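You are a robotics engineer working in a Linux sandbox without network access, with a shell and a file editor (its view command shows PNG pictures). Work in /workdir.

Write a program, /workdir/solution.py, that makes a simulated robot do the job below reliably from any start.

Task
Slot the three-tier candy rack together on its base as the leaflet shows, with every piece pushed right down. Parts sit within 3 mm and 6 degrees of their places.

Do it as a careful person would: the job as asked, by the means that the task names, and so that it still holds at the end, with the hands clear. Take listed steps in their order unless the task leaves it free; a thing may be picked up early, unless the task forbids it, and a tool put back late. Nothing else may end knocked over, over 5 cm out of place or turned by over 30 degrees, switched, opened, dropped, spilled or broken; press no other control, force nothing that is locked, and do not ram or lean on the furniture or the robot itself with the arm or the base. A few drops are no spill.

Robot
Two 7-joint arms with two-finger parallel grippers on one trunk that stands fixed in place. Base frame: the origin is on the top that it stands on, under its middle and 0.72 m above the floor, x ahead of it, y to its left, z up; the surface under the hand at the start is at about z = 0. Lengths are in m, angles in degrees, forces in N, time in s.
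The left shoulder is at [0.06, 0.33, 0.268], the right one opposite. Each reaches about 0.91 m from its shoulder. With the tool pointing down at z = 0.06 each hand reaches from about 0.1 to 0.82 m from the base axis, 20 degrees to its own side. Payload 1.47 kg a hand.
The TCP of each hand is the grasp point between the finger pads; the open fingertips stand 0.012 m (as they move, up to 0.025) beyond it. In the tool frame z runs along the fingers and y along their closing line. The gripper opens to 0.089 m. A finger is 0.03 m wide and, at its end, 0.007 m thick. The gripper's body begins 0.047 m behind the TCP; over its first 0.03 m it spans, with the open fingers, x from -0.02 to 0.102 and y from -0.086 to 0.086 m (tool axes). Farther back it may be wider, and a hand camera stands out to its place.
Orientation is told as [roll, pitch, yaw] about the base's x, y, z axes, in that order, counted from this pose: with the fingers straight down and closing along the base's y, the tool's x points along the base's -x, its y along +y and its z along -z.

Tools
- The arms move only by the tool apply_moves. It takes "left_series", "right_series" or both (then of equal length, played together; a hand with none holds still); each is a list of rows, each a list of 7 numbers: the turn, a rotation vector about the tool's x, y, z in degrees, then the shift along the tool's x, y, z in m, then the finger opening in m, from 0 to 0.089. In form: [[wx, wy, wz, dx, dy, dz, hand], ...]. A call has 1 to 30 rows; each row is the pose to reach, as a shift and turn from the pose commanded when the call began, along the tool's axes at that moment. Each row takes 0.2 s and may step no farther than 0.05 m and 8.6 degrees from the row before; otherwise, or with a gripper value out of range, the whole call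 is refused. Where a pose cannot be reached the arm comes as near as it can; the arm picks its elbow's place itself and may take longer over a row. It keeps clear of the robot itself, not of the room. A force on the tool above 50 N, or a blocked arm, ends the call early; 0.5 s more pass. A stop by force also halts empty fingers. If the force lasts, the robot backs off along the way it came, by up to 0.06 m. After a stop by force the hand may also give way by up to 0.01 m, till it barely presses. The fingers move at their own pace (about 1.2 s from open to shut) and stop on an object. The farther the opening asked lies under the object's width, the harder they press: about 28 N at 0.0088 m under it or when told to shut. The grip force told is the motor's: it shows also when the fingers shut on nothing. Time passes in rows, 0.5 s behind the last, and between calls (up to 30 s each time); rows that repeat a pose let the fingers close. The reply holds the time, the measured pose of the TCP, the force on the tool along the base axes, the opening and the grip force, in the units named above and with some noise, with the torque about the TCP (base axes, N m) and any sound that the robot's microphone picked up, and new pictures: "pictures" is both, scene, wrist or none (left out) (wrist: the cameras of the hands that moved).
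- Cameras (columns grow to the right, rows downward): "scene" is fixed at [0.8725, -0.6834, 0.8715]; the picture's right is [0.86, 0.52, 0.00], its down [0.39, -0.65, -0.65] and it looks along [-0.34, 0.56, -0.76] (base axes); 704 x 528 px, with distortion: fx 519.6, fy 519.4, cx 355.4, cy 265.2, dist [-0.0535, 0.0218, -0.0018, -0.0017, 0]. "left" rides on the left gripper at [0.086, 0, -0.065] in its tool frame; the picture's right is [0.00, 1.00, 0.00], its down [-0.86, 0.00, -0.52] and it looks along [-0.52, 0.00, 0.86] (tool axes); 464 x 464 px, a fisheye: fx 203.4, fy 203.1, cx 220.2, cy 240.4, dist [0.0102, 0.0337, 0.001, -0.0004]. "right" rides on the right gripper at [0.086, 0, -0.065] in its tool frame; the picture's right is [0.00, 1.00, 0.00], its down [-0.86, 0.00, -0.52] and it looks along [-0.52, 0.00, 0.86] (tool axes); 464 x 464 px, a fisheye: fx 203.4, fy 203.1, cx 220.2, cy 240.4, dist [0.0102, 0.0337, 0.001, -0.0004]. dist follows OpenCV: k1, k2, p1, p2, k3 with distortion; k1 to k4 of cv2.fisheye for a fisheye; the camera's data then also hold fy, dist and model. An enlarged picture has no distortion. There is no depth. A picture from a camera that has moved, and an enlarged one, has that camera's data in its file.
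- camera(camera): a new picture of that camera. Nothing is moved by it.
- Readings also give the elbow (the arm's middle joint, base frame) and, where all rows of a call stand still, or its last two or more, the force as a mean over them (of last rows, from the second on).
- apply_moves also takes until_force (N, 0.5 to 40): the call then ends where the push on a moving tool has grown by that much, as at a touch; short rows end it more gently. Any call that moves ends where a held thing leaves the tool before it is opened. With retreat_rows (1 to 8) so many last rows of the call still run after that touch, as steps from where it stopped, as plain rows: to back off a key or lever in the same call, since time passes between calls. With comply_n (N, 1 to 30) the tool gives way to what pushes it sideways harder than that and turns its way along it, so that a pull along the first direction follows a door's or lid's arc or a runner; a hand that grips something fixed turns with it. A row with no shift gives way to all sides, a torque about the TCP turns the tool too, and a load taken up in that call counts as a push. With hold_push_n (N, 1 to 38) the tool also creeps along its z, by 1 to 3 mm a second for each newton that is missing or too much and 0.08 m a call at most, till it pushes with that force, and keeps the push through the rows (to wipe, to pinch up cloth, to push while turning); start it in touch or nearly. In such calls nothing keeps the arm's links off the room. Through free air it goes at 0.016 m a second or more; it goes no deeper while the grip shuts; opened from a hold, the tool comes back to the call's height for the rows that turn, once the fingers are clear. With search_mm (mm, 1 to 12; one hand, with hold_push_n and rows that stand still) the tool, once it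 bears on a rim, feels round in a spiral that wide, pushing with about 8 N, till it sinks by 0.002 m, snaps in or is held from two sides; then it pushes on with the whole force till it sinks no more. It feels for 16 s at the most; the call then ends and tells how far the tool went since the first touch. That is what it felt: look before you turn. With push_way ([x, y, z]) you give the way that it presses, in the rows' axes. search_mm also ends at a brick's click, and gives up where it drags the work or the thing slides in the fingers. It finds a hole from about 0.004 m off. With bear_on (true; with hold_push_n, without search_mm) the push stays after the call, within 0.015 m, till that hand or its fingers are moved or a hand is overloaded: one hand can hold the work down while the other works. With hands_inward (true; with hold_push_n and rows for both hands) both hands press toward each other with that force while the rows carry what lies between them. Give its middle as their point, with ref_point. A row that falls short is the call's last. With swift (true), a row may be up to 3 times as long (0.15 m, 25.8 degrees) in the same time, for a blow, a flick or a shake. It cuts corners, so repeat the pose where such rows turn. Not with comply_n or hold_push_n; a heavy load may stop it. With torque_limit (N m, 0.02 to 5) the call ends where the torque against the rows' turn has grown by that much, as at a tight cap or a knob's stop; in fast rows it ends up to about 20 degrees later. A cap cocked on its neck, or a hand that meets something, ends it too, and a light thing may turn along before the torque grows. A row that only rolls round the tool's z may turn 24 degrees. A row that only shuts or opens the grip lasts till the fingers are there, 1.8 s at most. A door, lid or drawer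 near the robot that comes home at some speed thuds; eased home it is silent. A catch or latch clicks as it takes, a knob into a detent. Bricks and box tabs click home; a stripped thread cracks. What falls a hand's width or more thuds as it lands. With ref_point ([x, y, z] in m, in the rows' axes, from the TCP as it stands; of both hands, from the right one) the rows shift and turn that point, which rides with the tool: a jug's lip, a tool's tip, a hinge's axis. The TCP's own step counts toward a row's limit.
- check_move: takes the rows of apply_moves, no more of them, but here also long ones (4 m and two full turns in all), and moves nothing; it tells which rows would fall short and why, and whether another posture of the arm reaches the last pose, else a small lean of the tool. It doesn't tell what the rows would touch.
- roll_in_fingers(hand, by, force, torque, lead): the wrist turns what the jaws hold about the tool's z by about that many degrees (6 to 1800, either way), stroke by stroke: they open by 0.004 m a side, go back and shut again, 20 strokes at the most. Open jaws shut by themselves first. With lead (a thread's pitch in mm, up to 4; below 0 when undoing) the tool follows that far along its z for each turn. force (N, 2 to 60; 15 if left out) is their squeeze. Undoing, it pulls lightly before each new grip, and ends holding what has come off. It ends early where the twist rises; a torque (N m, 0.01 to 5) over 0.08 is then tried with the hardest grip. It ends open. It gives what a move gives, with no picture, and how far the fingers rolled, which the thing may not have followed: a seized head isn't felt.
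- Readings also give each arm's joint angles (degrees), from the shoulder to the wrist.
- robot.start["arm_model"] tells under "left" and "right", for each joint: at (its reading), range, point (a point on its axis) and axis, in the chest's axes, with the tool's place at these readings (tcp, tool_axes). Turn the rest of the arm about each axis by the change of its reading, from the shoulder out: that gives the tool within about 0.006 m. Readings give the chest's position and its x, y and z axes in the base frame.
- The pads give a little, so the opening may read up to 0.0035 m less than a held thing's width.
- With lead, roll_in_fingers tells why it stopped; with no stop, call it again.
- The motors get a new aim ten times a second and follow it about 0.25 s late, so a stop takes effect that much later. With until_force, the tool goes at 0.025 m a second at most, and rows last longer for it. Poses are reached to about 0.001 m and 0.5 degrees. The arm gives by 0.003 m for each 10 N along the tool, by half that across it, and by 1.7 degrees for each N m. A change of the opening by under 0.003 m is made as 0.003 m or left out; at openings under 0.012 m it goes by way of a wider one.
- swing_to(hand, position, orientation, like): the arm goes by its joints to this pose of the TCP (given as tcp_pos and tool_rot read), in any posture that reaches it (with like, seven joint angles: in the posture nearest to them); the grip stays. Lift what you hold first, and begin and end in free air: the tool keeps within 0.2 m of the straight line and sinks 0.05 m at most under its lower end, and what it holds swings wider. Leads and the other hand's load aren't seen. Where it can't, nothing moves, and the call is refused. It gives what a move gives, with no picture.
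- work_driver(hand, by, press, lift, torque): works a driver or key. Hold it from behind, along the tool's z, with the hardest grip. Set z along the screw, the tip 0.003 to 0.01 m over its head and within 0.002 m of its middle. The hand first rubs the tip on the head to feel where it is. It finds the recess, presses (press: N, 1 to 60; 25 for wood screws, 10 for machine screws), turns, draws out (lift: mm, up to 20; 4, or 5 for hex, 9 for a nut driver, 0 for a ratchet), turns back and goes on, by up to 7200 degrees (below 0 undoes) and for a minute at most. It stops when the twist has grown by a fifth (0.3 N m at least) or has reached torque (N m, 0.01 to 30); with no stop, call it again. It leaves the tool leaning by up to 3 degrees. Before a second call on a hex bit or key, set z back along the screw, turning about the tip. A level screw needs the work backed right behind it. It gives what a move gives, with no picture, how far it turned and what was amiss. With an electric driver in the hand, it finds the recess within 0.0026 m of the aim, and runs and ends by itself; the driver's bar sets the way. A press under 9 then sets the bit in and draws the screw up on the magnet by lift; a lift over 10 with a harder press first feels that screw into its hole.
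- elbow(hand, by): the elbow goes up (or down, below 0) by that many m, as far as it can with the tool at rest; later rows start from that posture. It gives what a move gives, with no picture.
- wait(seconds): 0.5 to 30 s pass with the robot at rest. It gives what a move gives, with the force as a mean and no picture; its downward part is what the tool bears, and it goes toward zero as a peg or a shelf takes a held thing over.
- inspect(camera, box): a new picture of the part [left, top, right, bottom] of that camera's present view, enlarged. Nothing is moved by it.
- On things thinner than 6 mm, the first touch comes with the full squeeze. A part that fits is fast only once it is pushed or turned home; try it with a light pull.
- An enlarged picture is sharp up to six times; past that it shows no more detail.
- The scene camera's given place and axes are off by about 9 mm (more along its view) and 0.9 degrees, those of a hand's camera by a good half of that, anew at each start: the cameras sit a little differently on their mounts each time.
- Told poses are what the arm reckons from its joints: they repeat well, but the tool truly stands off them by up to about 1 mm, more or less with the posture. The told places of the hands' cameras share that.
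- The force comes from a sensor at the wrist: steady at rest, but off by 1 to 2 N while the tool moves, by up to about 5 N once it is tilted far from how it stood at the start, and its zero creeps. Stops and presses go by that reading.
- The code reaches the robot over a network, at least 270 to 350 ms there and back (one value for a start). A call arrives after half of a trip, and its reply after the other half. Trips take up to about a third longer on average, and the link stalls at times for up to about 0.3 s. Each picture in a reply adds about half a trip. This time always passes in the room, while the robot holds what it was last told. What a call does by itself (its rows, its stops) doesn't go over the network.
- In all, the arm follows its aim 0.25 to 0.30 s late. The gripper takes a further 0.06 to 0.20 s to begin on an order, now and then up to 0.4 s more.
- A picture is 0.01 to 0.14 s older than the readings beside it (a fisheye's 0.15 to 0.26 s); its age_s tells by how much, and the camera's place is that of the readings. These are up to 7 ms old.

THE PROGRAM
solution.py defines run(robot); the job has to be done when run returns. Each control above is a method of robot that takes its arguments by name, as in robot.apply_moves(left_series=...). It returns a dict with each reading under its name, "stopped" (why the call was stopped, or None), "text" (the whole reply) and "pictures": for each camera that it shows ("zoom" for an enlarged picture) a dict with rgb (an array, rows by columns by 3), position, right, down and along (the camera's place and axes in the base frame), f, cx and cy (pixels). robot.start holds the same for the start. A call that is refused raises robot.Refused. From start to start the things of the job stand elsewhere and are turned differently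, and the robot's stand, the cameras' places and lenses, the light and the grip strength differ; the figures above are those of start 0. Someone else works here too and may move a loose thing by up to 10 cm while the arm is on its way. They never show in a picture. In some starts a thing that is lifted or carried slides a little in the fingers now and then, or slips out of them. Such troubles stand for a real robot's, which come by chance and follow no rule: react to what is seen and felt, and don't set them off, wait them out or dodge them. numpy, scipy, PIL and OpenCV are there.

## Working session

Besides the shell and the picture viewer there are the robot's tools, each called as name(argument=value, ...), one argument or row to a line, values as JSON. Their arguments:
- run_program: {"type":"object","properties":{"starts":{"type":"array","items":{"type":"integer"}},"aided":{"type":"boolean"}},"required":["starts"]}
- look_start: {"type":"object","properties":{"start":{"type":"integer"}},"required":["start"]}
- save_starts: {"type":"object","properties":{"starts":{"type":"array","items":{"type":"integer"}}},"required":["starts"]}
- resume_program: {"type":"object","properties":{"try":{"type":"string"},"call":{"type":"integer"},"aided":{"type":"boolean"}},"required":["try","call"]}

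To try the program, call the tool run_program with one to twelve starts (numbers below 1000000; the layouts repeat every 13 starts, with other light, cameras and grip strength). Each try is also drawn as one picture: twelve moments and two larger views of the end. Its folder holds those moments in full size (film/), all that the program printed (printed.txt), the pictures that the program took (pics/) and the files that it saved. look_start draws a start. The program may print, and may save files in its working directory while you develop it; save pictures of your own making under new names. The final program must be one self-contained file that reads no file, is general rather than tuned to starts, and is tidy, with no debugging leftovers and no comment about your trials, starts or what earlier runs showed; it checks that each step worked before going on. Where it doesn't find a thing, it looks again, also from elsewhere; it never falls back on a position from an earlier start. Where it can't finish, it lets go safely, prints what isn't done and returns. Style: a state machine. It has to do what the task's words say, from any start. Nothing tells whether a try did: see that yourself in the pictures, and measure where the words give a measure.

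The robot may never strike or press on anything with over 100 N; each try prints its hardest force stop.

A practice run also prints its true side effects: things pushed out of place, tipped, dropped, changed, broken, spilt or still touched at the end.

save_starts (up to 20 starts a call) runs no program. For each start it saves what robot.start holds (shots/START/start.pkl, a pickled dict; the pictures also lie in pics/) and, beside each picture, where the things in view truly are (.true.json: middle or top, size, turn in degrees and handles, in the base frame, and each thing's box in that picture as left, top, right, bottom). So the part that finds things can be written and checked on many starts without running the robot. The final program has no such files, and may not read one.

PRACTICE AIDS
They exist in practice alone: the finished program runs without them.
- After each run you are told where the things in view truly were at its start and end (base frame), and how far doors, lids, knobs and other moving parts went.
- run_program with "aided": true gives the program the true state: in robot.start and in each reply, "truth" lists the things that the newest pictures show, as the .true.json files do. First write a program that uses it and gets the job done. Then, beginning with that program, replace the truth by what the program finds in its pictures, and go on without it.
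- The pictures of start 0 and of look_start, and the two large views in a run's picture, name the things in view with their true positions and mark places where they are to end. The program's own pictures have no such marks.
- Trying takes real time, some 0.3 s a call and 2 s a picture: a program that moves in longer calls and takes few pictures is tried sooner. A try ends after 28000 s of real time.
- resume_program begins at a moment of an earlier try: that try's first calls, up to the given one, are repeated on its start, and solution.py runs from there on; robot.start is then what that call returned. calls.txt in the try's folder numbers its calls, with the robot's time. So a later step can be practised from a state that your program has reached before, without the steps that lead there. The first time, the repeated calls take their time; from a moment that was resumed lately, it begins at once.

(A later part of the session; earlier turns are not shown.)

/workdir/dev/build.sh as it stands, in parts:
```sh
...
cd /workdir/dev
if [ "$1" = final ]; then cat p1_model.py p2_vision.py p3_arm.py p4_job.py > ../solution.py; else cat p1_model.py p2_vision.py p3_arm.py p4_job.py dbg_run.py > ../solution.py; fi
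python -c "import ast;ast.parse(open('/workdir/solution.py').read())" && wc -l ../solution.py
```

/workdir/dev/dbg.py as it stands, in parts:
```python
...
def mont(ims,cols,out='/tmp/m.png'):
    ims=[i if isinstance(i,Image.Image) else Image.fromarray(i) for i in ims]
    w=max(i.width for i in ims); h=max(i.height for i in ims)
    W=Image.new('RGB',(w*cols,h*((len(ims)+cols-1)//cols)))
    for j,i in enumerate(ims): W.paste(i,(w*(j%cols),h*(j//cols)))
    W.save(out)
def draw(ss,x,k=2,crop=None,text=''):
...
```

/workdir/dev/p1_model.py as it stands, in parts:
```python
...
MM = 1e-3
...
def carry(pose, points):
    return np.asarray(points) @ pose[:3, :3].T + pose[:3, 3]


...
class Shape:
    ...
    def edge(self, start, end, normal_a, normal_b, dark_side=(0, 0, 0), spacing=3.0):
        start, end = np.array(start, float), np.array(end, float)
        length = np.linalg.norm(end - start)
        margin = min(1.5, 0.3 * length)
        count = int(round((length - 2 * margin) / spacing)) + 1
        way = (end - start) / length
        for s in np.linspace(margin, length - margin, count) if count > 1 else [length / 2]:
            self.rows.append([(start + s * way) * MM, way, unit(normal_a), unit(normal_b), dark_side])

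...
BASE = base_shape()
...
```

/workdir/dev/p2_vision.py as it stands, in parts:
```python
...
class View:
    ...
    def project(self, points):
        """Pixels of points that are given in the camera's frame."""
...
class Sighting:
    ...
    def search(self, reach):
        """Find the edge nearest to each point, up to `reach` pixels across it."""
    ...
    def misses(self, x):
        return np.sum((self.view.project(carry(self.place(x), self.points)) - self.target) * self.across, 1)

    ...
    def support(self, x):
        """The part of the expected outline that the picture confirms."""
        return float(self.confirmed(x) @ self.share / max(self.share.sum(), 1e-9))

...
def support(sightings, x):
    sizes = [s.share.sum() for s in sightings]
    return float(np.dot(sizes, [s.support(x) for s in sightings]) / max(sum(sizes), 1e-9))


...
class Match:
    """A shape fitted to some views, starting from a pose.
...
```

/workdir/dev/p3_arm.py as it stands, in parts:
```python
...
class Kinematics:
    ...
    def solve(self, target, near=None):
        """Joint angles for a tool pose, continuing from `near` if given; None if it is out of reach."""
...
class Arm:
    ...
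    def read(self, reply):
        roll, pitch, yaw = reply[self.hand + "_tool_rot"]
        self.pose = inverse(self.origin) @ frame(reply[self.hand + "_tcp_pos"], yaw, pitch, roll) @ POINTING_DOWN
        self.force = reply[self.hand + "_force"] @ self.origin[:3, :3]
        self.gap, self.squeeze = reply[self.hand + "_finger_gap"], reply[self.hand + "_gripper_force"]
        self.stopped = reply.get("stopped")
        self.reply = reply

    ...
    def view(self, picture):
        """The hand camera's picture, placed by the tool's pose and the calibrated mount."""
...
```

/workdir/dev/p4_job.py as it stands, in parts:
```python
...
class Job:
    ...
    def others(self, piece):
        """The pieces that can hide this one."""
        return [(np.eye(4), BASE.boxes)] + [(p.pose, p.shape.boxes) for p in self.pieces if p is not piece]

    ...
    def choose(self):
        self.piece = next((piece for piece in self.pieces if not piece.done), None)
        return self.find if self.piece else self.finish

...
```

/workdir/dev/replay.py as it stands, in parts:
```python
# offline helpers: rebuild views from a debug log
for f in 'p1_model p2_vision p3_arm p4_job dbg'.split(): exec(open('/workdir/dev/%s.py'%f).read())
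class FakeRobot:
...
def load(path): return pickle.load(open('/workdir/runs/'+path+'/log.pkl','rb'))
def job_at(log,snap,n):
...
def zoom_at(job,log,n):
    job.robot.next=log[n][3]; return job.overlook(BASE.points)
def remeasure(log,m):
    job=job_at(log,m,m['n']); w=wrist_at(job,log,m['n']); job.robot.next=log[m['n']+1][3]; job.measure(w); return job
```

View /tmp/m.png

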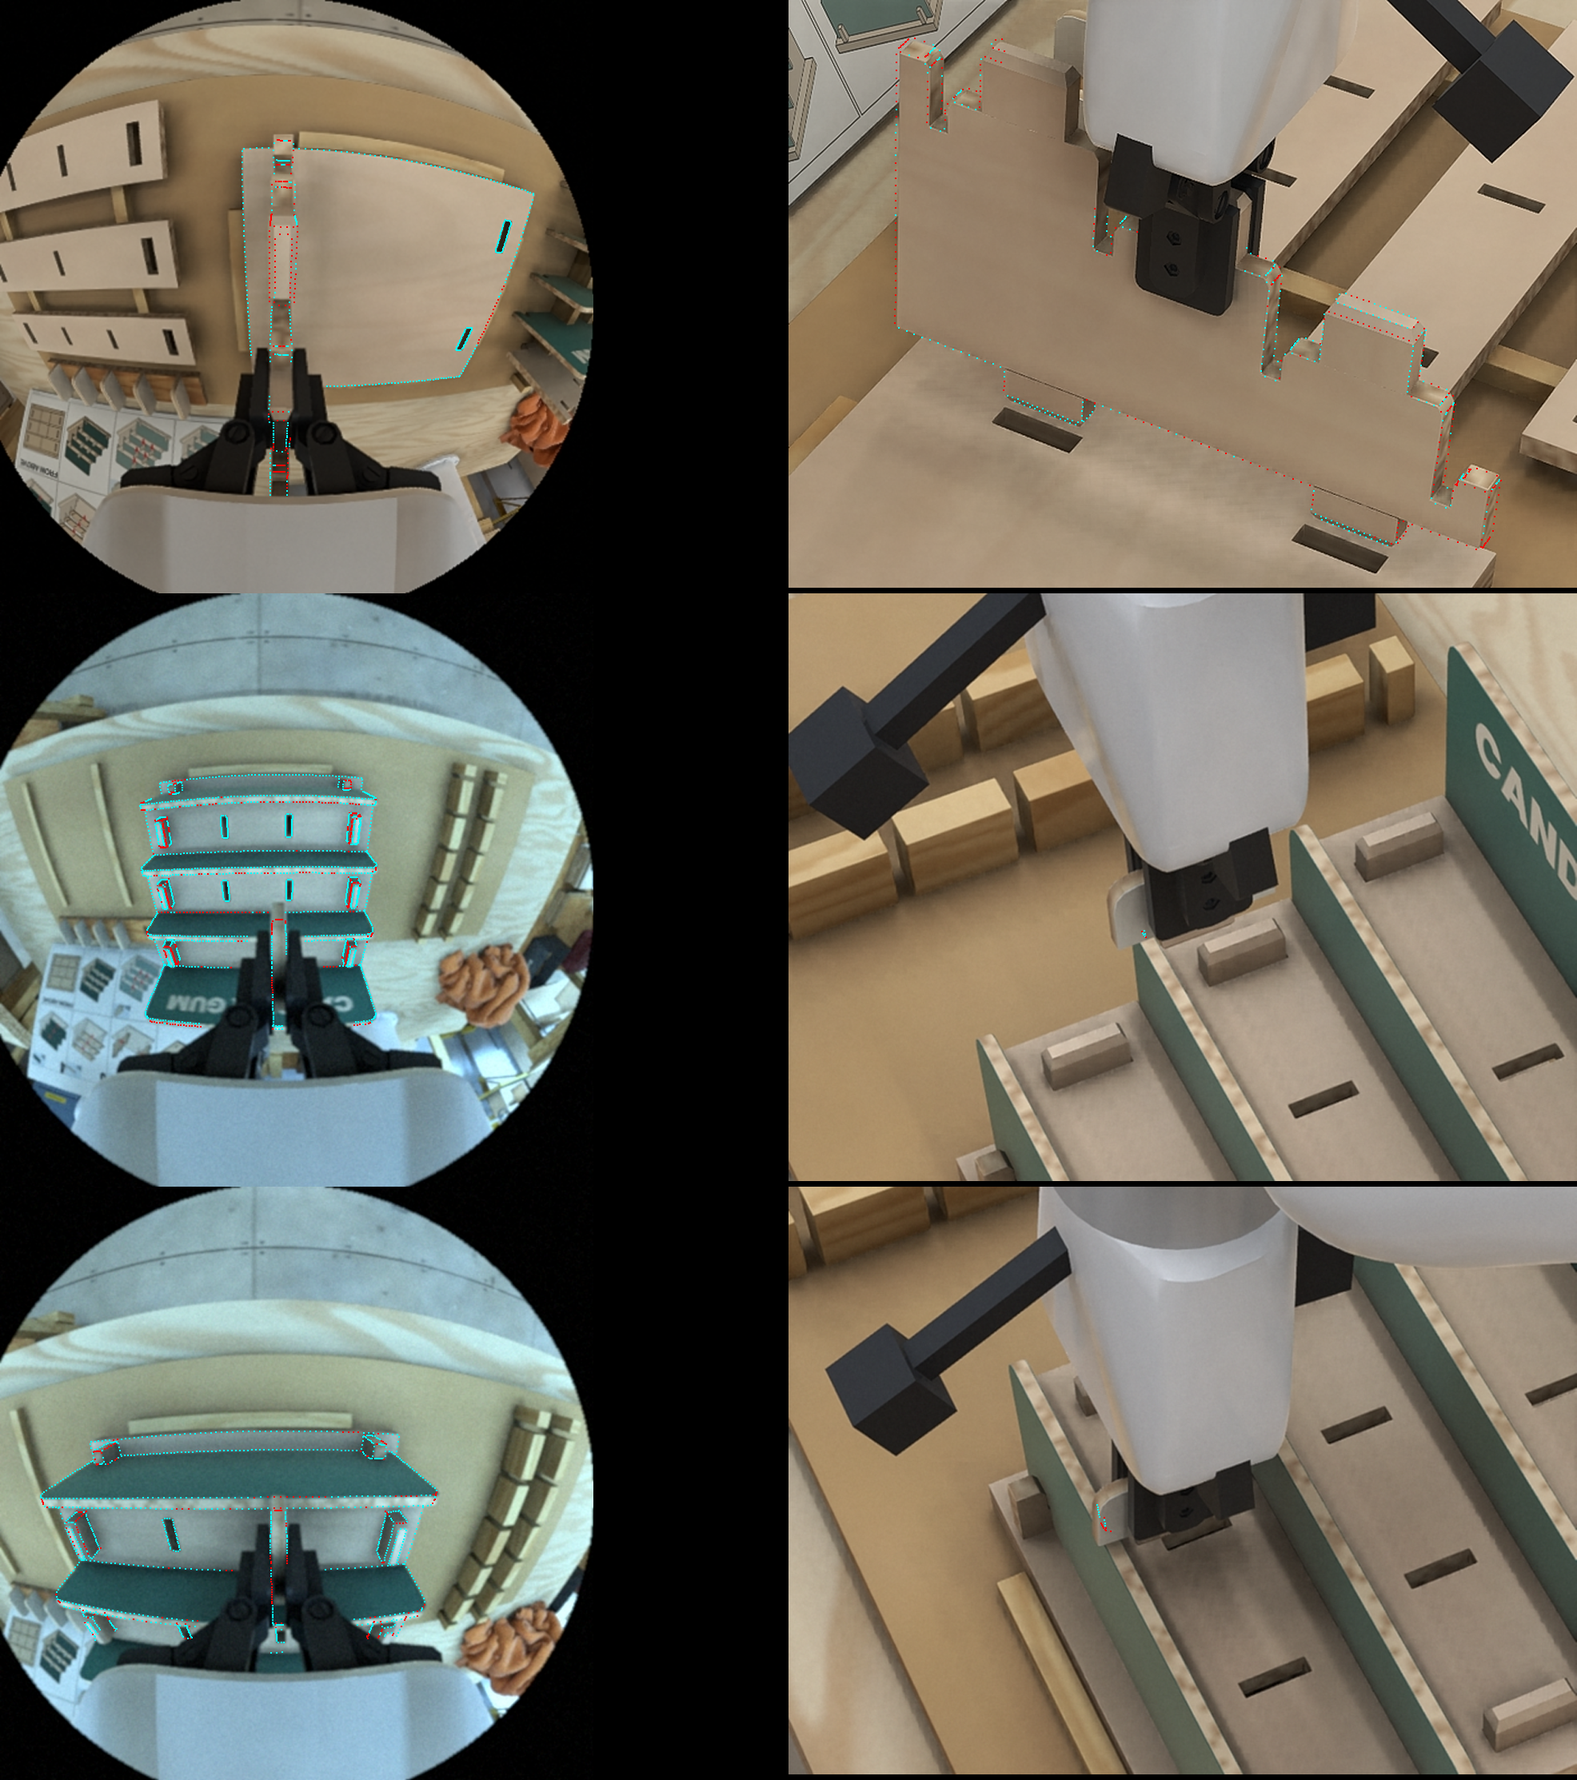

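```bash
cd /workdir/dev; grep -A3 "^[0-9]* calibrate.*left" ../runs/013*/notes.txt | grep "match base" | awk 'NR%3==1' | cut -c8-150; cat > t16.py <<'E'
exec(open('replay.py').read())
log,states,ms=load('013_start4'); st=[s for s in states if s['name']=='register'][0]; n=st['n1']-1
job=job_at(log,st,n); v=zoom_at(job,log,n)
m=Match([v],BASE,np.eye(4),(10,10,20,1.5,1.5,2),job.others(None)[1:]); print(m.change,m.support)
ims=[draw(m.sightings,m.change,2.5)]
mont(ims,1)
E
python t16.py
```

```text
/013_start0/notes.txt-      match base [-4.   7.4 -9.3 -0.2 -0.1 -0.3] err [0.2 0.3 0.4 0.  0.  0. ] sup 1.00 slots 1.00 seen 0.99
/013_start10/notes.txt-      match base [ 6.6  9.  10.8 -0.1 -0.2  0.3] err [0.2 0.3 0.3 0.  0.  0. ] sup 1.00 slots 1.00 seen 1.00
/013_start11/notes.txt-      match base [ 7.8  3.9 11.7 -0.3  0.7 -0. ] err [0.3 0.2 0.5 0.1 0.  0. ] sup 1.00 slots 1.00 seen 1.00
/013_start12/notes.txt-      match base [-0.3 -1.2  1.  -0.2 -0.1 -0.2] err [0.2 0.2 0.4 0.  0.  0. ] sup 1.00 slots 1.00 seen 1.00
/013_start13/notes.txt-      match base [ -5.6 -14.6 -23.8  -0.3  -0.3   0.2] err [0.1 0.3 0.4 0.1 0.1 0. ] sup 1.00 slots 1.00 seen 1.00
/013_start14/notes.txt-      match base [ 3.3 -1.9  4.2 -0.   0.5  0.1] err [0.2 0.2 0.4 0.  0.  0. ] sup 1.00 slots 1.00 seen 1.00
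/013_start2/notes.txt-      match base [ 1.5  3.4  4.4  0.3 -0.  -0.3] err [0.2 0.3 0.4 0.  0.  0. ] sup 1.00 slots 1.00 seen 1.00
/013_start4/notes.txt-      match base [ 2.6 -2.6  3.7 -0.1  0.1  0.2] err [0.2 0.4 0.4 0.  0.1 0. ] sup 0.87 slots 0.79 seen 0.99
/013_start5/notes.txt-      match base [-2.1  1.5 -3.2  0.5 -1.2 -0.3] err [0.2 0.3 0.6 0.1 0.1 0. ] sup 1.00 slots 1.00 seen 1.00
/013_start6/notes.txt-      match base [ 5.5  8.2  8.7 -1.1 -0.5  1.3] err [0.3 0.5 0.4 0.  0.  0. ] sup 1.00 slots 1.00 seen 1.00
/013_start7/notes.txt-      match base [ 6.8 12.  12.8 -0.6 -0.  -0.8] err [0.2 0.3 0.3 0.  0.  0. ] sup 1.00 slots 1.00 seen 1.00
/013_start9/notes.txt-      match base [ 6.2 16.5 12.8  0.3  1.2 -1.2] err [0.2 0.4 0.3 0.  0.  0. ] sup 1.00 slots 1.00 seen 1.00
[ 0.   -0.    0.   -0.   -0.   -0.01] 0.8747044917257684
```

View /tmp/m.png

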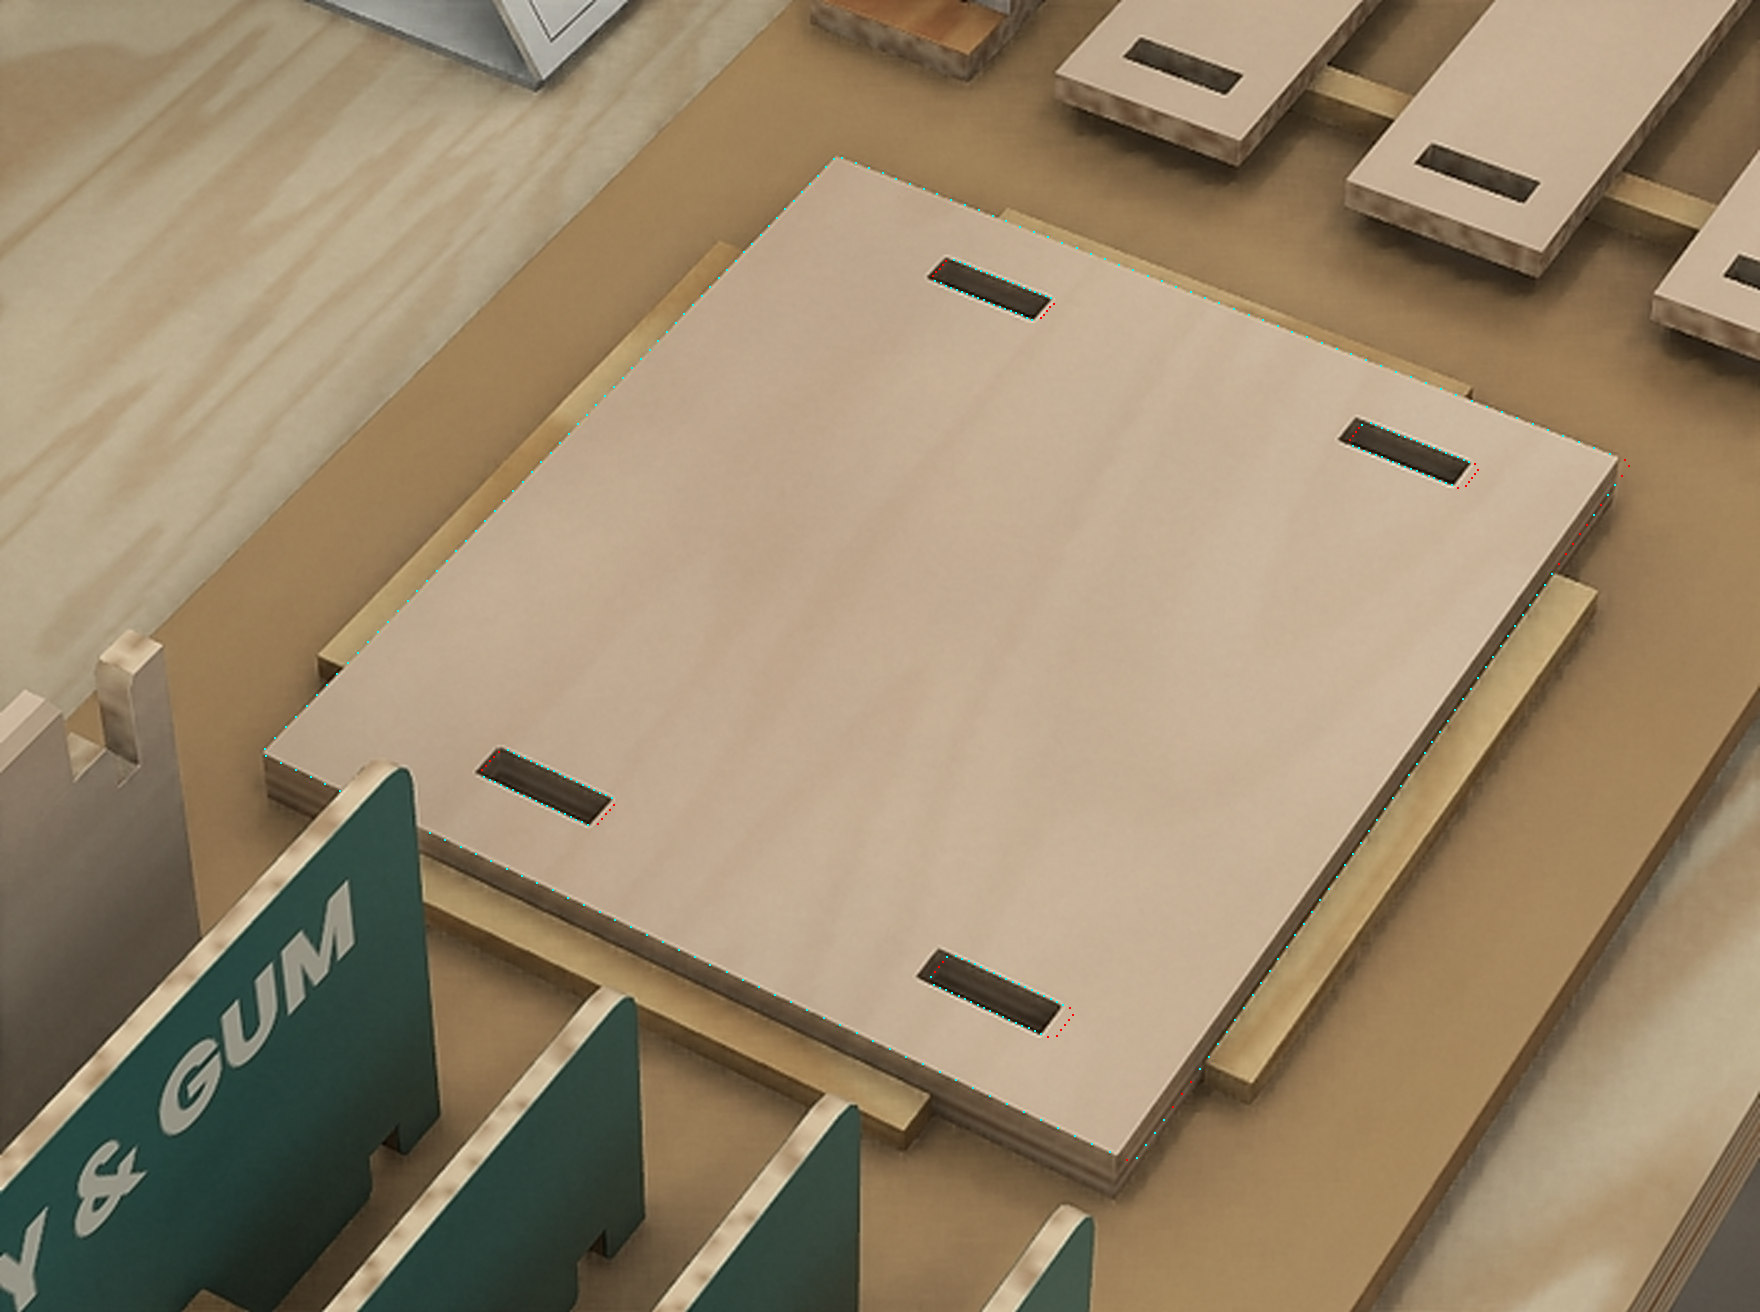

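```bash
cd /workdir/dev; cat > t17.py <<'E'
# per-edge residuals of the shapes in scene enlargements
src=open('p1_model.py').read().replace("self.rows.append([(start","self.__dict__.setdefault('ids',[]).append(tuple(np.r_[start,end].round(1))); self.rows.append([(start")
exec(open('replay.py').read().replace("exec(open('/workdir/dev/%s.py'%f).read())","exec(src if f=='p1_model' else open('/workdir/dev/%s.py'%f).read())"))
import collections
want=sys.argv[1]; acc=collections.defaultdict(list); cnt=0
for r in '012_start1 012_start3 013_start0 013_start2 013_start5 013_start7 013_start10 013_start12 013_start13 013_start14 013_start9 013_start11'.split():
    log,states,ms=load(r)
    for m in ms:
        job=job_at(log,m,m['n'])
        if job.piece.shape.name!=want or (want=='lip' and m['piece']==6) or (want=='divider' and m['piece'] in(10,12)): continue
        job=remeasure(log,m); rack,held,x,e=job.last; s=held[1]
        if s.support(x)<0.6: continue
        pose=s.view.pose@s.place(x); mt=Match([s.view],s.shape,pose,(.5,.5,.5,.2,.2,.2),job.others(job.piece),reaches=(2,1.5,1.5)); s=mt.sightings[0]; x=mt.change
        s.choose(x); s.search(3); r0=s.misses(x); P=s.place(x); pts=carry(P,s.points); p0=s.view.project(pts); cnt+=1
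        J=[np.sum((s.view.project(pts+MM*P[:3,k])-p0)*s.across,1) for k in range(3)]
        for j,i in enumerate(s.index):
            if s.weight[j]>0.3*s.share[j]: acc[s.shape.ids[i]].append((J[0][j],J[1][j],J[2][j],-r0[j],s.weight[j]))
print(cnt,'views')
for k,v in acc.items():
    v=np.array(v)
    if len(v)<25: continue
    w=v[:,4].copy(); d=np.zeros(3)
    for _ in range(8):
        W=w/(1+((v[:,:3]@d-v[:,3])/0.7)**2); N=v[:,:3].T@(v[:,:3]*W[:,None]); d=np.linalg.solve(N+np.eye(3)*0.05*np.trace(N)/3,v[:,:3].T@(W*v[:,3]))
    if np.abs(d).max()>float(sys.argv[2]): print(' '.join('%g'%a for a in k).ljust(44),len(v),d.round(1),'mad %.2f'%np.median(np.abs(v[:,:3]@d-v[:,3])))
E
python t17.py side 0.17 > /tmp/a.txt & python t17.py lip 0.1 > /tmp/b.txt; wait; cat /tmp/a.txt /tmp/b.txt
```

```text
50 views
77 -4.5 71 77 4.5 71                         199 [ 0.3 -0.  -0.7] mad 0.30
75.2 -2.7 74 75.2 2.7 74                     100 [-0.2  0.  -0.1] mad 0.23
47 4.5 71 77 4.5 71                          508 [ 0.   0.1 -0.9] mad 0.26
48.8 -2.7 74 75.2 -2.7 74                    637 [-0.   0.2  0.1] mad 0.25
15 -4.5 96 15 4.5 96                         94 [ 0.4  0.  -0.5] mad 0.27
-35 -4.5 -11 -35 4.5 -11                     174 [-0.   0.  -0.5] mad 0.42
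-65 4.5 -11 -35 4.5 -11                      489 [-0.   0.3  0.1] mad 0.34
-63.2 2.7 -14 -36.8 2.7 -14                  285 [-0.   0.2 -0.1] mad 0.23
80 -4.5 -11 80 4.5 -11                       177 [ 0.1  0.  -0.3] mad 0.20
50 4.5 -11 80 4.5 -11                        495 [0.  0.2 0. ] mad 0.30
51.8 2.7 -14 78.2 2.7 -14                    286 [ 0.   0.3 -0.2] mad 0.29
108 -4.5 0 108 -4.5 24                       391 [ 0.   0.2 -0. ] mad 0.19
108 -4.5 24 108 4.5 24                       450 [-0.1  0.   0.2] mad 0.18
108 4.5 24 98.3 4.5 24                       150 [ 0.  -0.1  0.6] mad 0.26
108 -4.5 24 98.3 -4.5 24                     145 [-0.   0.1  0.6] mad 0.24
98.3 -4.5 24 98.3 4.5 24                     450 [-0.  -0.   0.3] mad 0.26
98.3 4.5 24 96.3 4.5 21                      42 [-0.3 -0.2  0.2] mad 0.43
96.3 4.5 21 96.3 4.5 12                      96 [ 0.3 -0.1 -0. ] mad 0.20
96.3 4.5 12 89.7 4.5 12                      75 [ 0.  -0.3  0.4] mad 0.24
96.3 -4.5 12 89.7 -4.5 12                    61 [-0.   0.2  0.2] mad 0.43
89.7 4.5 12 89.7 4.5 47                      574 [ 0.  -0.2  0. ] mad 0.24
89.7 -4.5 12 89.7 -4.5 47                    592 [ 0.   0.2 -0. ] mad 0.18
89.7 -4.5 47 89.7 4.5 47                     442 [ 0.3 -0.  -0.3] mad 0.84
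89.7 4.5 47 87.7 4.5 50                      48 [-0.2 -0.1 -0.1] mad 0.14
87.7 -4.5 50 87.7 4.5 50                     392 [ 0.1  0.  -0.3] mad 0.46
87.7 4.5 50 77 4.5 50                        192 [ 0.   0.  -0.2] mad 0.36
47 4.5 50 36.3 4.5 50                        151 [-0.  -0.2  0. ] mad 0.37
34.3 4.5 47 34.3 4.5 37                      99 [ 0.2 -0.1  0. ] mad 0.19
34.3 4.5 37 27.7 4.5 37                      72 [-0.  -0.3  0.4] mad 0.24
34.3 -4.5 37 27.7 -4.5 37                    60 [0.  0.2 0.3] mad 0.24
27.7 4.5 37 27.7 4.5 72                      585 [-0.1 -0.2  0. ] mad 0.26
27.7 -4.5 37 27.7 -4.5 72                    589 [-0.1  0.2 -0. ] mad 0.21
27.7 -4.5 72 27.7 4.5 72                     411 [ 0.3  0.  -0.2] mad 0.83
27.7 4.5 72 25.7 4.5 75                      49 [-0.2 -0.1 -0.1] mad 0.15
25.7 -4.5 75 25.7 4.5 75                     416 [ 0.2  0.  -0.1] mad 0.69
-27.7 4.5 62 -34.3 4.5 62                    42 [ 0.  -0.3  0.4] mad 0.22
-34.3 -4.5 62 -34.3 -4.5 97                  88 [-0.2  0.   0. ] mad 0.20
-77 4.5 100 -87.7 4.5 100                    76 [ 0.  -0.3  0.3] mad 0.21
-87.7 -4.5 100 -87.7 4.5 100                 197 [-0.2 -0.  -0. ] mad 0.22
-89.7 4.5 87 -96.3 4.5 87                    56 [ 0.  -0.3  0.5] mad 0.25
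-96.3 4.5 87 -96.3 4.5 109                   203 [-0.2 -0.   0. ] mad 0.20
-96.3 -4.5 87 -96.3 -4.5 109                 211 [-0.2  0.2 -0. ] mad 0.25
-96.3 -4.5 109 -96.3 4.5 109                 178 [-0.5 -0.   0.3] mad 0.79
-96.3 4.5 109 -98.3 4.5 112                  29 [ 0.  -0.2  0. ] mad 0.27
-96.3 -4.5 109 -98.3 -4.5 112                25 [0.  0.4 0. ] mad 0.25
-108 4.5 0 -65 4.5 0                         400 [0.  0.1 0.3] mad 0.28
-35 4.5 0 50 4.5 0                           857 [-0.   0.   0.2] mad 0.24
98.3 -4.5 24 96.3 -4.5 21                    31 [-0.3  0.2  0.2] mad 0.38
96.3 -4.5 21 96.3 4.5 21                     207 [-0.2 -0.   0.1] mad 0.26
27.7 -4.5 72 25.7 -4.5 75                    47 [-0.1  0.2 -0.1] mad 0.19
-77 4.5 121 -47 4.5 121                      27 [ 0.   0.1 -0.8] mad 0.26
-15 4.5 75 -25.7 4.5 75                      26 [-0.  -0.2  0.2] mad 0.12
47 -4.5 71 77 -4.5 71                        270 [ 0.  -0.  -0.9] mad 0.24
-65 -4.5 -11 -35 -4.5 -11                    235 [ 0.  -0.1 -0.3] mad 0.20
-63.2 -2.7 -14 -36.8 -2.7 -14                39 [ 0.  -0.1 -0.5] mad 0.32
-65 -4.5 0 -65 -4.5 -11                      61 [-0.3  0.1 -0. ] mad 0.17
50 -4.5 -11 80 -4.5 -11                      254 [-0.  -0.  -0.4] mad 0.17
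96.3 -4.5 21 96.3 -4.5 12                    44 [ 0.3  0.1 -0. ] mad 0.33
34.3 -4.5 47 34.3 -4.5 37                    50 [ 0.2  0.1 -0. ] mad 0.18
45 views
120 -3 0 120 3 0                             135 [-0.2 -0.   0.1] mad 0.25
120 3 0 120 3 65                             604 [-0.3 -0.3  0. ] mad 0.45
120 3 65 119.7 3 67.6                        28 [-0.1 -0.4 -0. ] mad 0.29
120 -3 65 119.7 -3 67.6                      37 [ 0.1 -0.   0. ] mad 0.15
119.7 3 67.6 118.7 3 70                      28 [-0.1 -0.3 -0. ] mad 0.17
119.7 -3 67.6 118.7 -3 70                    36 [ 0.3 -0.   0.1] mad 0.10
118.7 3 70 117.1 3 72.1                      28 [ 0.2 -0.1  0.1] mad 0.14
118.7 -3 70 117.1 -3 72.1                    36 [ 0.6 -0.   0.4] mad 0.08
117.1 3 72.1 115 3 73.7                      33 [ 0.2 -0.2  0.3] mad 0.42
117.1 -3 72.1 115 -3 73.7                    36 [ 0.4 -0.   0.5] mad 0.10
115 3 73.7 112.6 3 74.7                      29 [ 0.1 -0.5  0.2] mad 0.67
115 -3 73.7 112.6 -3 74.7                    36 [0.1 0.  0.3] mad 0.07
112.6 3 74.7 110 3 75                        30 [-0.  -0.2 -0.2] mad 0.47
112.6 -3 74.7 110 -3 75                      34 [ 0.  -0.   0.2] mad 0.04
110 3 75 -110 3 75                           1353 [-0.  -0.3 -0.2] mad 0.51
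-107 -3 0 -105 -3 3                          40 [ 0.3  0.1 -0.2] mad 0.26
-105 -3 3 -105 3 3                           98 [ 0.6  0.  -0.8] mad 0.36
-105 -3 12 -95 -3 12                         116 [-0.   0.   0.2] mad 0.13
-95 -3 12 -95 -3 3                           120 [-0.2  0.1 -0. ] mad 0.16
93 -3 0 95 -3 3                              41 [ 0.2 -0.  -0.1] mad 0.36
95 -3 3 95 3 3                               117 [ 0.1 -0.  -0.6] mad 0.38
95 -3 3 95 -3 12                             120 [-0.1 -0.2 -0. ] mad 0.23
95 -3 12 105 -3 12                           120 [ 0.  -0.   0.2] mad 0.12
105 -3 12 105 -3 3                           120 [-0.2  0.   0. ] mad 0.18
105 -3 3 107 -3 0                            40 [-0.1 -0.1 -0.1] mad 0.17
-120 3 65 -120 3 0                           363 [ 0.1 -0.5 -0. ] mad 0.46
-120 -3 0 -120 3 0                           82 [0.1 0.  0.2] mad 0.33
-95 -3 3 -95 3 3                             78 [-0.   0.  -0.2] mad 0.30
105 -3 3 105 3 3                             60 [ 0.1  0.  -0.5] mad 0.39
```

```bash
cd /workdir/dev; ls; wc -l p*.py dbg_run.py; cat p1_model.py
```

```text
build.sh
cal8.pkl
dbg.py
dbg_run.py
e1.py
e2.py
e3.py
e4.py
e5.py
e6.py
kin0.py
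lib0.py
lib1.py
old
p1_model.py
p2_vision.py
p3_arm.py
p4_job.py
replay.py
t1.py
t10.py
t11.py
t12.py
t13.py
t14.py
t15.py
t16.py
t17.py
t2.py
t3.py
t4.py
t5.py
t6.py
t7.py
t8.py
t9.py
vis0.py
  246 p1_model.py
  291 p2_vision.py
  180 p3_arm.py
  383 p4_job.py
   99 dbg_run.py
 1199 total
"""Slot the three-tier candy rack together on its base.

Every piece is found with the wrist cameras by fitting its outline to the picture, gripped, measured
again in the hand over its place, lowered with a compliant, force-limited push and checked afterwards.

Jig frame: origin in the middle of the base's top, x towards the rack's front, y to the left, z up.
"""
import itertools

import cv2
import numpy as np
from scipy.spatial.transform import Rotation

MM = 1e-3
DEG = np.pi / 180
EX, EY, EZ = np.eye(3)


# ---------------------------------------------------------------- poses

def frame(position=(0, 0, 0), yaw=0.0, pitch=0.0, roll=0.0):
    """A 4 x 4 pose from a position and angles in degrees."""
    pose = np.eye(4)
    pose[:3, :3] = Rotation.from_euler("xyz", [roll, pitch, yaw], degrees=True).as_matrix()
    pose[:3, 3] = position
    return pose


def nudge(six):
    """A pose from a shift in mm and a rotation vector in degrees."""
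    pose = np.eye(4)
    pose[:3, :3] = cv2.Rodrigues(np.asarray(six[3:6], float) * DEG)[0]
    pose[:3, 3] = np.asarray(six[:3]) * MM
    return pose


def as_nudge(pose):
    return np.r_[pose[:3, 3] / MM, Rotation.from_matrix(pose[:3, :3]).as_rotvec(degrees=True)]


def inverse(pose):
    back = np.eye(4)
    back[:3, :3] = pose[:3, :3].T
    back[:3, 3] = -pose[:3, :3].T @ pose[:3, 3]
    return back


def carry(pose, points):
    return np.asarray(points) @ pose[:3, :3].T + pose[:3, 3]


def moved(pose, x=0.0, y=0.0, z=0.0):
    """The pose shifted along the axes of the frame that it is given in."""
    return frame((x, y, z)) @ pose


def at_height(pose, height):
    return moved(pose, z=height - pose[2, 3])


def heading(pose):
    return np.degrees(np.arctan2(pose[1, 0], pose[0, 0]))


def wrap(angle):
    return (angle + 180) % 360 - 180


def unit(vector):
    return np.asarray(vector, float) / np.linalg.norm(vector)


POINTING_DOWN = frame(pitch=180)
CAMERA_MOUNT = frame((0.086, 0, -0.065), yaw=90, roll=-31.15)


def tool(position, yaw, pitch=0.0):
    """The pose of a tool that points down, in the angles that the robot tells."""
    return frame(position, yaw, pitch) @ POINTING_DOWN


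# ---------------------------------------------------------------- the kit's shapes (mm)

class Shape:
    """Points along the visible edges of a piece, and boxes that fill it and can hide other things."""

    def __init__(self, name):
        self.name = name
        self.rows, self.box_list = [], []

    def edge(self, start, end, normal_a, normal_b, dark_side=(0, 0, 0), spacing=3.0):
        start, end = np.array(start, float), np.array(end, float)
        length = np.linalg.norm(end - start)
        margin = min(1.5, 0.3 * length)
        count = int(round((length - 2 * margin) / spacing)) + 1
        way = (end - start) / length
        for s in np.linspace(margin, length - margin, count) if count > 1 else [length / 2]:
            self.rows.append([(start + s * way) * MM, way, unit(normal_a), unit(normal_b), dark_side])

    def box(self, x, y, z):
        self.box_list.append(np.array([x, y, z], float).T * MM)

    def slab(self, length, width, thickness, slots):
        """A flat board, top at z = 0, with dark slots given as (x, y, size in x, size in y)."""
        for x, y, dx, dy, sign in [(0, 0, length, width, 1)] + [(*slot, -1) for slot in slots]:
            for out, along, a, b in ((EX, EY, dx, dy), (-EX, EY, dx, dy), (EY, EX, dy, dx), (-EY, EX, dy, dx)):
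                middle = np.array([x, y, 0]) + out * a / 2
                self.edge(middle - along * b / 2, middle + along * b / 2, EZ, sign * out,
                          -out if sign < 0 else (0, 0, 0), 4.0 if sign > 0 else 1.5)
        self.box((-length / 2, length / 2), (-width / 2, width / 2), (-thickness, 0))

    def plate(self, outline, thickness, spacing=3.0):
        """An upright board from its outline in x and z, counter-clockwise; None skips a stretch."""
        corners = [None if c is None else np.array([c[0], 0.0, c[1]]) for c in outline]
        half = EY * thickness / 2
        for before, a, b in zip(corners[-1:] + corners, corners, corners[1:] + corners[:1]):
            if a is None or b is None:
                continue
            out = np.cross(EY, unit(b - a))
            if before is not None and np.cross(EY, a - before) @ (b - a) < 0:
                self.edge(a - half, a + half, np.cross(EY, a - before), out, spacing=0.8)
            for sign in (1, -1):
                self.edge(a + sign * half, b + sign * half, sign * EY, out, spacing=spacing)

    def tab(self, x, width, thickness, root, tip, chamfer=(1.8, 3.0)):
        """A tongue with a chamfered end."""
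        up = EZ * np.sign(tip - root)
        neck = tip - chamfer[1] * up[2]
        for out, along, a, b in ((EX, EY, width, thickness), (-EX, EY, width, thickness),
                                 (EY, EX, thickness, width), (-EY, EX, thickness, width)):
            slope = out * chamfer[1] + up * chamfer[0]
            low = np.array([x, 0, neck]) + out * a / 2
            high = np.array([x, 0, tip]) + out * (a / 2 - chamfer[0])
            self.edge(low - along * b / 2, low + along * b / 2, out, slope, spacing=2.0)
            self.edge(high - along * (b / 2 - chamfer[0]), high + along * (b / 2 - chamfer[0]), up, slope, spacing=2.0)
        for sx in (1, -1):
            for sy in (1, -1):
                corner = np.array([x + sx * width / 2, sy * thickness / 2, 0])
                self.edge(corner + EZ * root, corner + EZ * neck, sx * EX, sy * EY, spacing=2.0)
        self.box((x - width / 2, x + width / 2), (-thickness / 2, thickness / 2), sorted((root, neck)))

    def done(self):
        self.points, self.ways, self.normal_a, self.normal_b, self.dark = np.array(self.rows, float).transpose(1, 0, 2)
        self.rounded = np.sum(self.normal_a * self.normal_b, 1) > 0.95
        self.boxes = np.array(self.box_list)
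        return self


SIDE_Y = 100.0
FEET_X = (-50.0, 65.0)
FOOT_DEPTH = 14.0
TIER_X = (62.0, 0.0, -62.0)
TIER_Z = (50.0, 75.0, 100.0)
TAB_HEIGHT = 24.0
SHELF_THICKNESS = 9.0
NOTCH_X = (93.0, 31.0, -31.0, -93.0)
NOTCH_Z = (12.0, 37.0, 62.0, 87.0)
NOTCH_DEPTH = 12.0
LANE_Y = 33.3
DIVIDER_TAB = 8.0


def base_shape():
    shape = Shape("base")
    shape.slab(220, 250, 15, [(x, y, 30.6, 9.6) for x in FEET_X for y in (-SIDE_Y, SIDE_Y)])
    return shape.done()


def shelf_shape(name, lanes):
    shape = Shape(name)
    shape.slab(240, 55, SHELF_THICKNESS,
               [(x, 0, 9.6, 30.6) for x in (-SIDE_Y, SIDE_Y)] + [(x, 0, 6.6, 24.6) for x in lanes])
    return shape.done()


def side_shape():
    shape = Shape("side")
    outline = [(108, 0), (108, 24), (98.3, 24), (96.3, 21), (96.3, NOTCH_Z[0]), (89.7, NOTCH_Z[0])]
    for x, z, notch in zip(TIER_X, TIER_Z, NOTCH_Z[1:]):
        outline += [(x + 27.7, z - 3), (x + 25.7, z), (x + 15, z), None, (x - 15, z), (x - 25.7, z),
                    (x - 27.7, z - 3), (x - 27.7, notch), (x - 34.3, notch)]
        shape.box((x - 27.7, x + 27.7), (-4.5, 4.5), (0, z - 1))
        shape.box((x - 34.3, x - 27.7), (-4.5, 4.5), (0, notch))
        shape.tab(x, 30, 9, z, z + TAB_HEIGHT)
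    outline += [(-96.3, 109), (-98.3, 112), (-108, 112), (-108, 0)]
    for x in FEET_X:
        outline += [(x - 15, 0), None, (x + 15, 0)]
        shape.tab(x, 30, 9, 0, -FOOT_DEPTH)
    shape.plate(outline, 9)
    shape.box((96.3, 108), (-4.5, 4.5), (0, 23))
    shape.box((89.7, 96.3), (-4.5, 4.5), (0, NOTCH_Z[0]))
    shape.box((-108, -96.3), (-4.5, 4.5), (0, 111))
    return shape.done()


def rounded_top(half_length, height, radius):
    arc = [(half_length - radius + radius * np.cos(a), height - radius + radius * np.sin(a))
           for a in np.linspace(0, np.pi / 2, 7)]
    return arc + [(-x, z) for x, z in arc[::-1]]


def panel_shape(name, height):
    shape = Shape(name)
    outline = [(120, 0)] + rounded_top(120, height, 10) + [(-120, 0)]
    for x in (-SIDE_Y, SIDE_Y):
        outline += [(x - 7, 0), (x - 5, 3), (x - 5, NOTCH_DEPTH), (x + 5, NOTCH_DEPTH), (x + 5, 3), (x + 7, 0)]
    shape.plate(outline, 6)
    shape.box((-120, 120), (-3, 3), (NOTCH_DEPTH, height - 8))
    shape.box((-113, 113), (-3, 3), (NOTCH_DEPTH, height))
    shape.box((-94, 94), (-3, 3), (0, NOTCH_DEPTH))
    shape.height = height
    return shape.done()


def divider_shape():
    shape = Shape("divider")
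    shape.plate([(26, 0)] + rounded_top(26, 26, 8) + [(-26, 0), (-12, 0), None, (12, 0)], 6, spacing=1.5)
    shape.tab(0, 24, 6, 0, -DIVIDER_TAB, (1.5, 2.5))
    shape.box((-26, 26), (-3, 3), (0, 20))
    shape.box((-20, 20), (-3, 3), (0, 26))
    return shape.done()


BASE = base_shape()
SIDE = side_shape()
SHELF = shelf_shape("two-slot shelf", (-LANE_Y, LANE_Y))
TOP_SHELF = shelf_shape("one-slot shelf", (0,))
LIP = panel_shape("lip", 75)
HEADER = panel_shape("header", 112)
DIVIDER = divider_shape()


WRIST_BOXES = np.array([((55, 120), (-25, 25), (-130, -50)), ((-52, 52), (-52, 52), (-380, -100))]).transpose(0, 2, 1) * MM


def gripper_boxes(gap):
    """Boxes round the fingers and the gripper's body, in the tool frame."""
    half = gap / 2 / MM
    tip = 25.5 - 13 * (gap / 0.089) ** 2
    boxes = [((-42, 42), (-62, 62), (-200, -52))]
    for sign in (1, -1):
        boxes.append(((-16, 16), sorted((sign * (half - 0.3), sign * (half + 9))), (tip - 42, tip + 0.5)))
        boxes.append(((-10, 10), sorted((sign * half, sign * (half + 15))), (tip - 42, tip - 6)))
        boxes.append(((-16, 16), sorted((sign * half, sign * (half + 21))), (-60, tip - 39)))
        boxes.append(((-16, 16), sorted((sign * 5, sign * (half + 55))), (-100, tip - 62)))
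    return np.array(boxes, float).transpose(0, 2, 1) * MM
```

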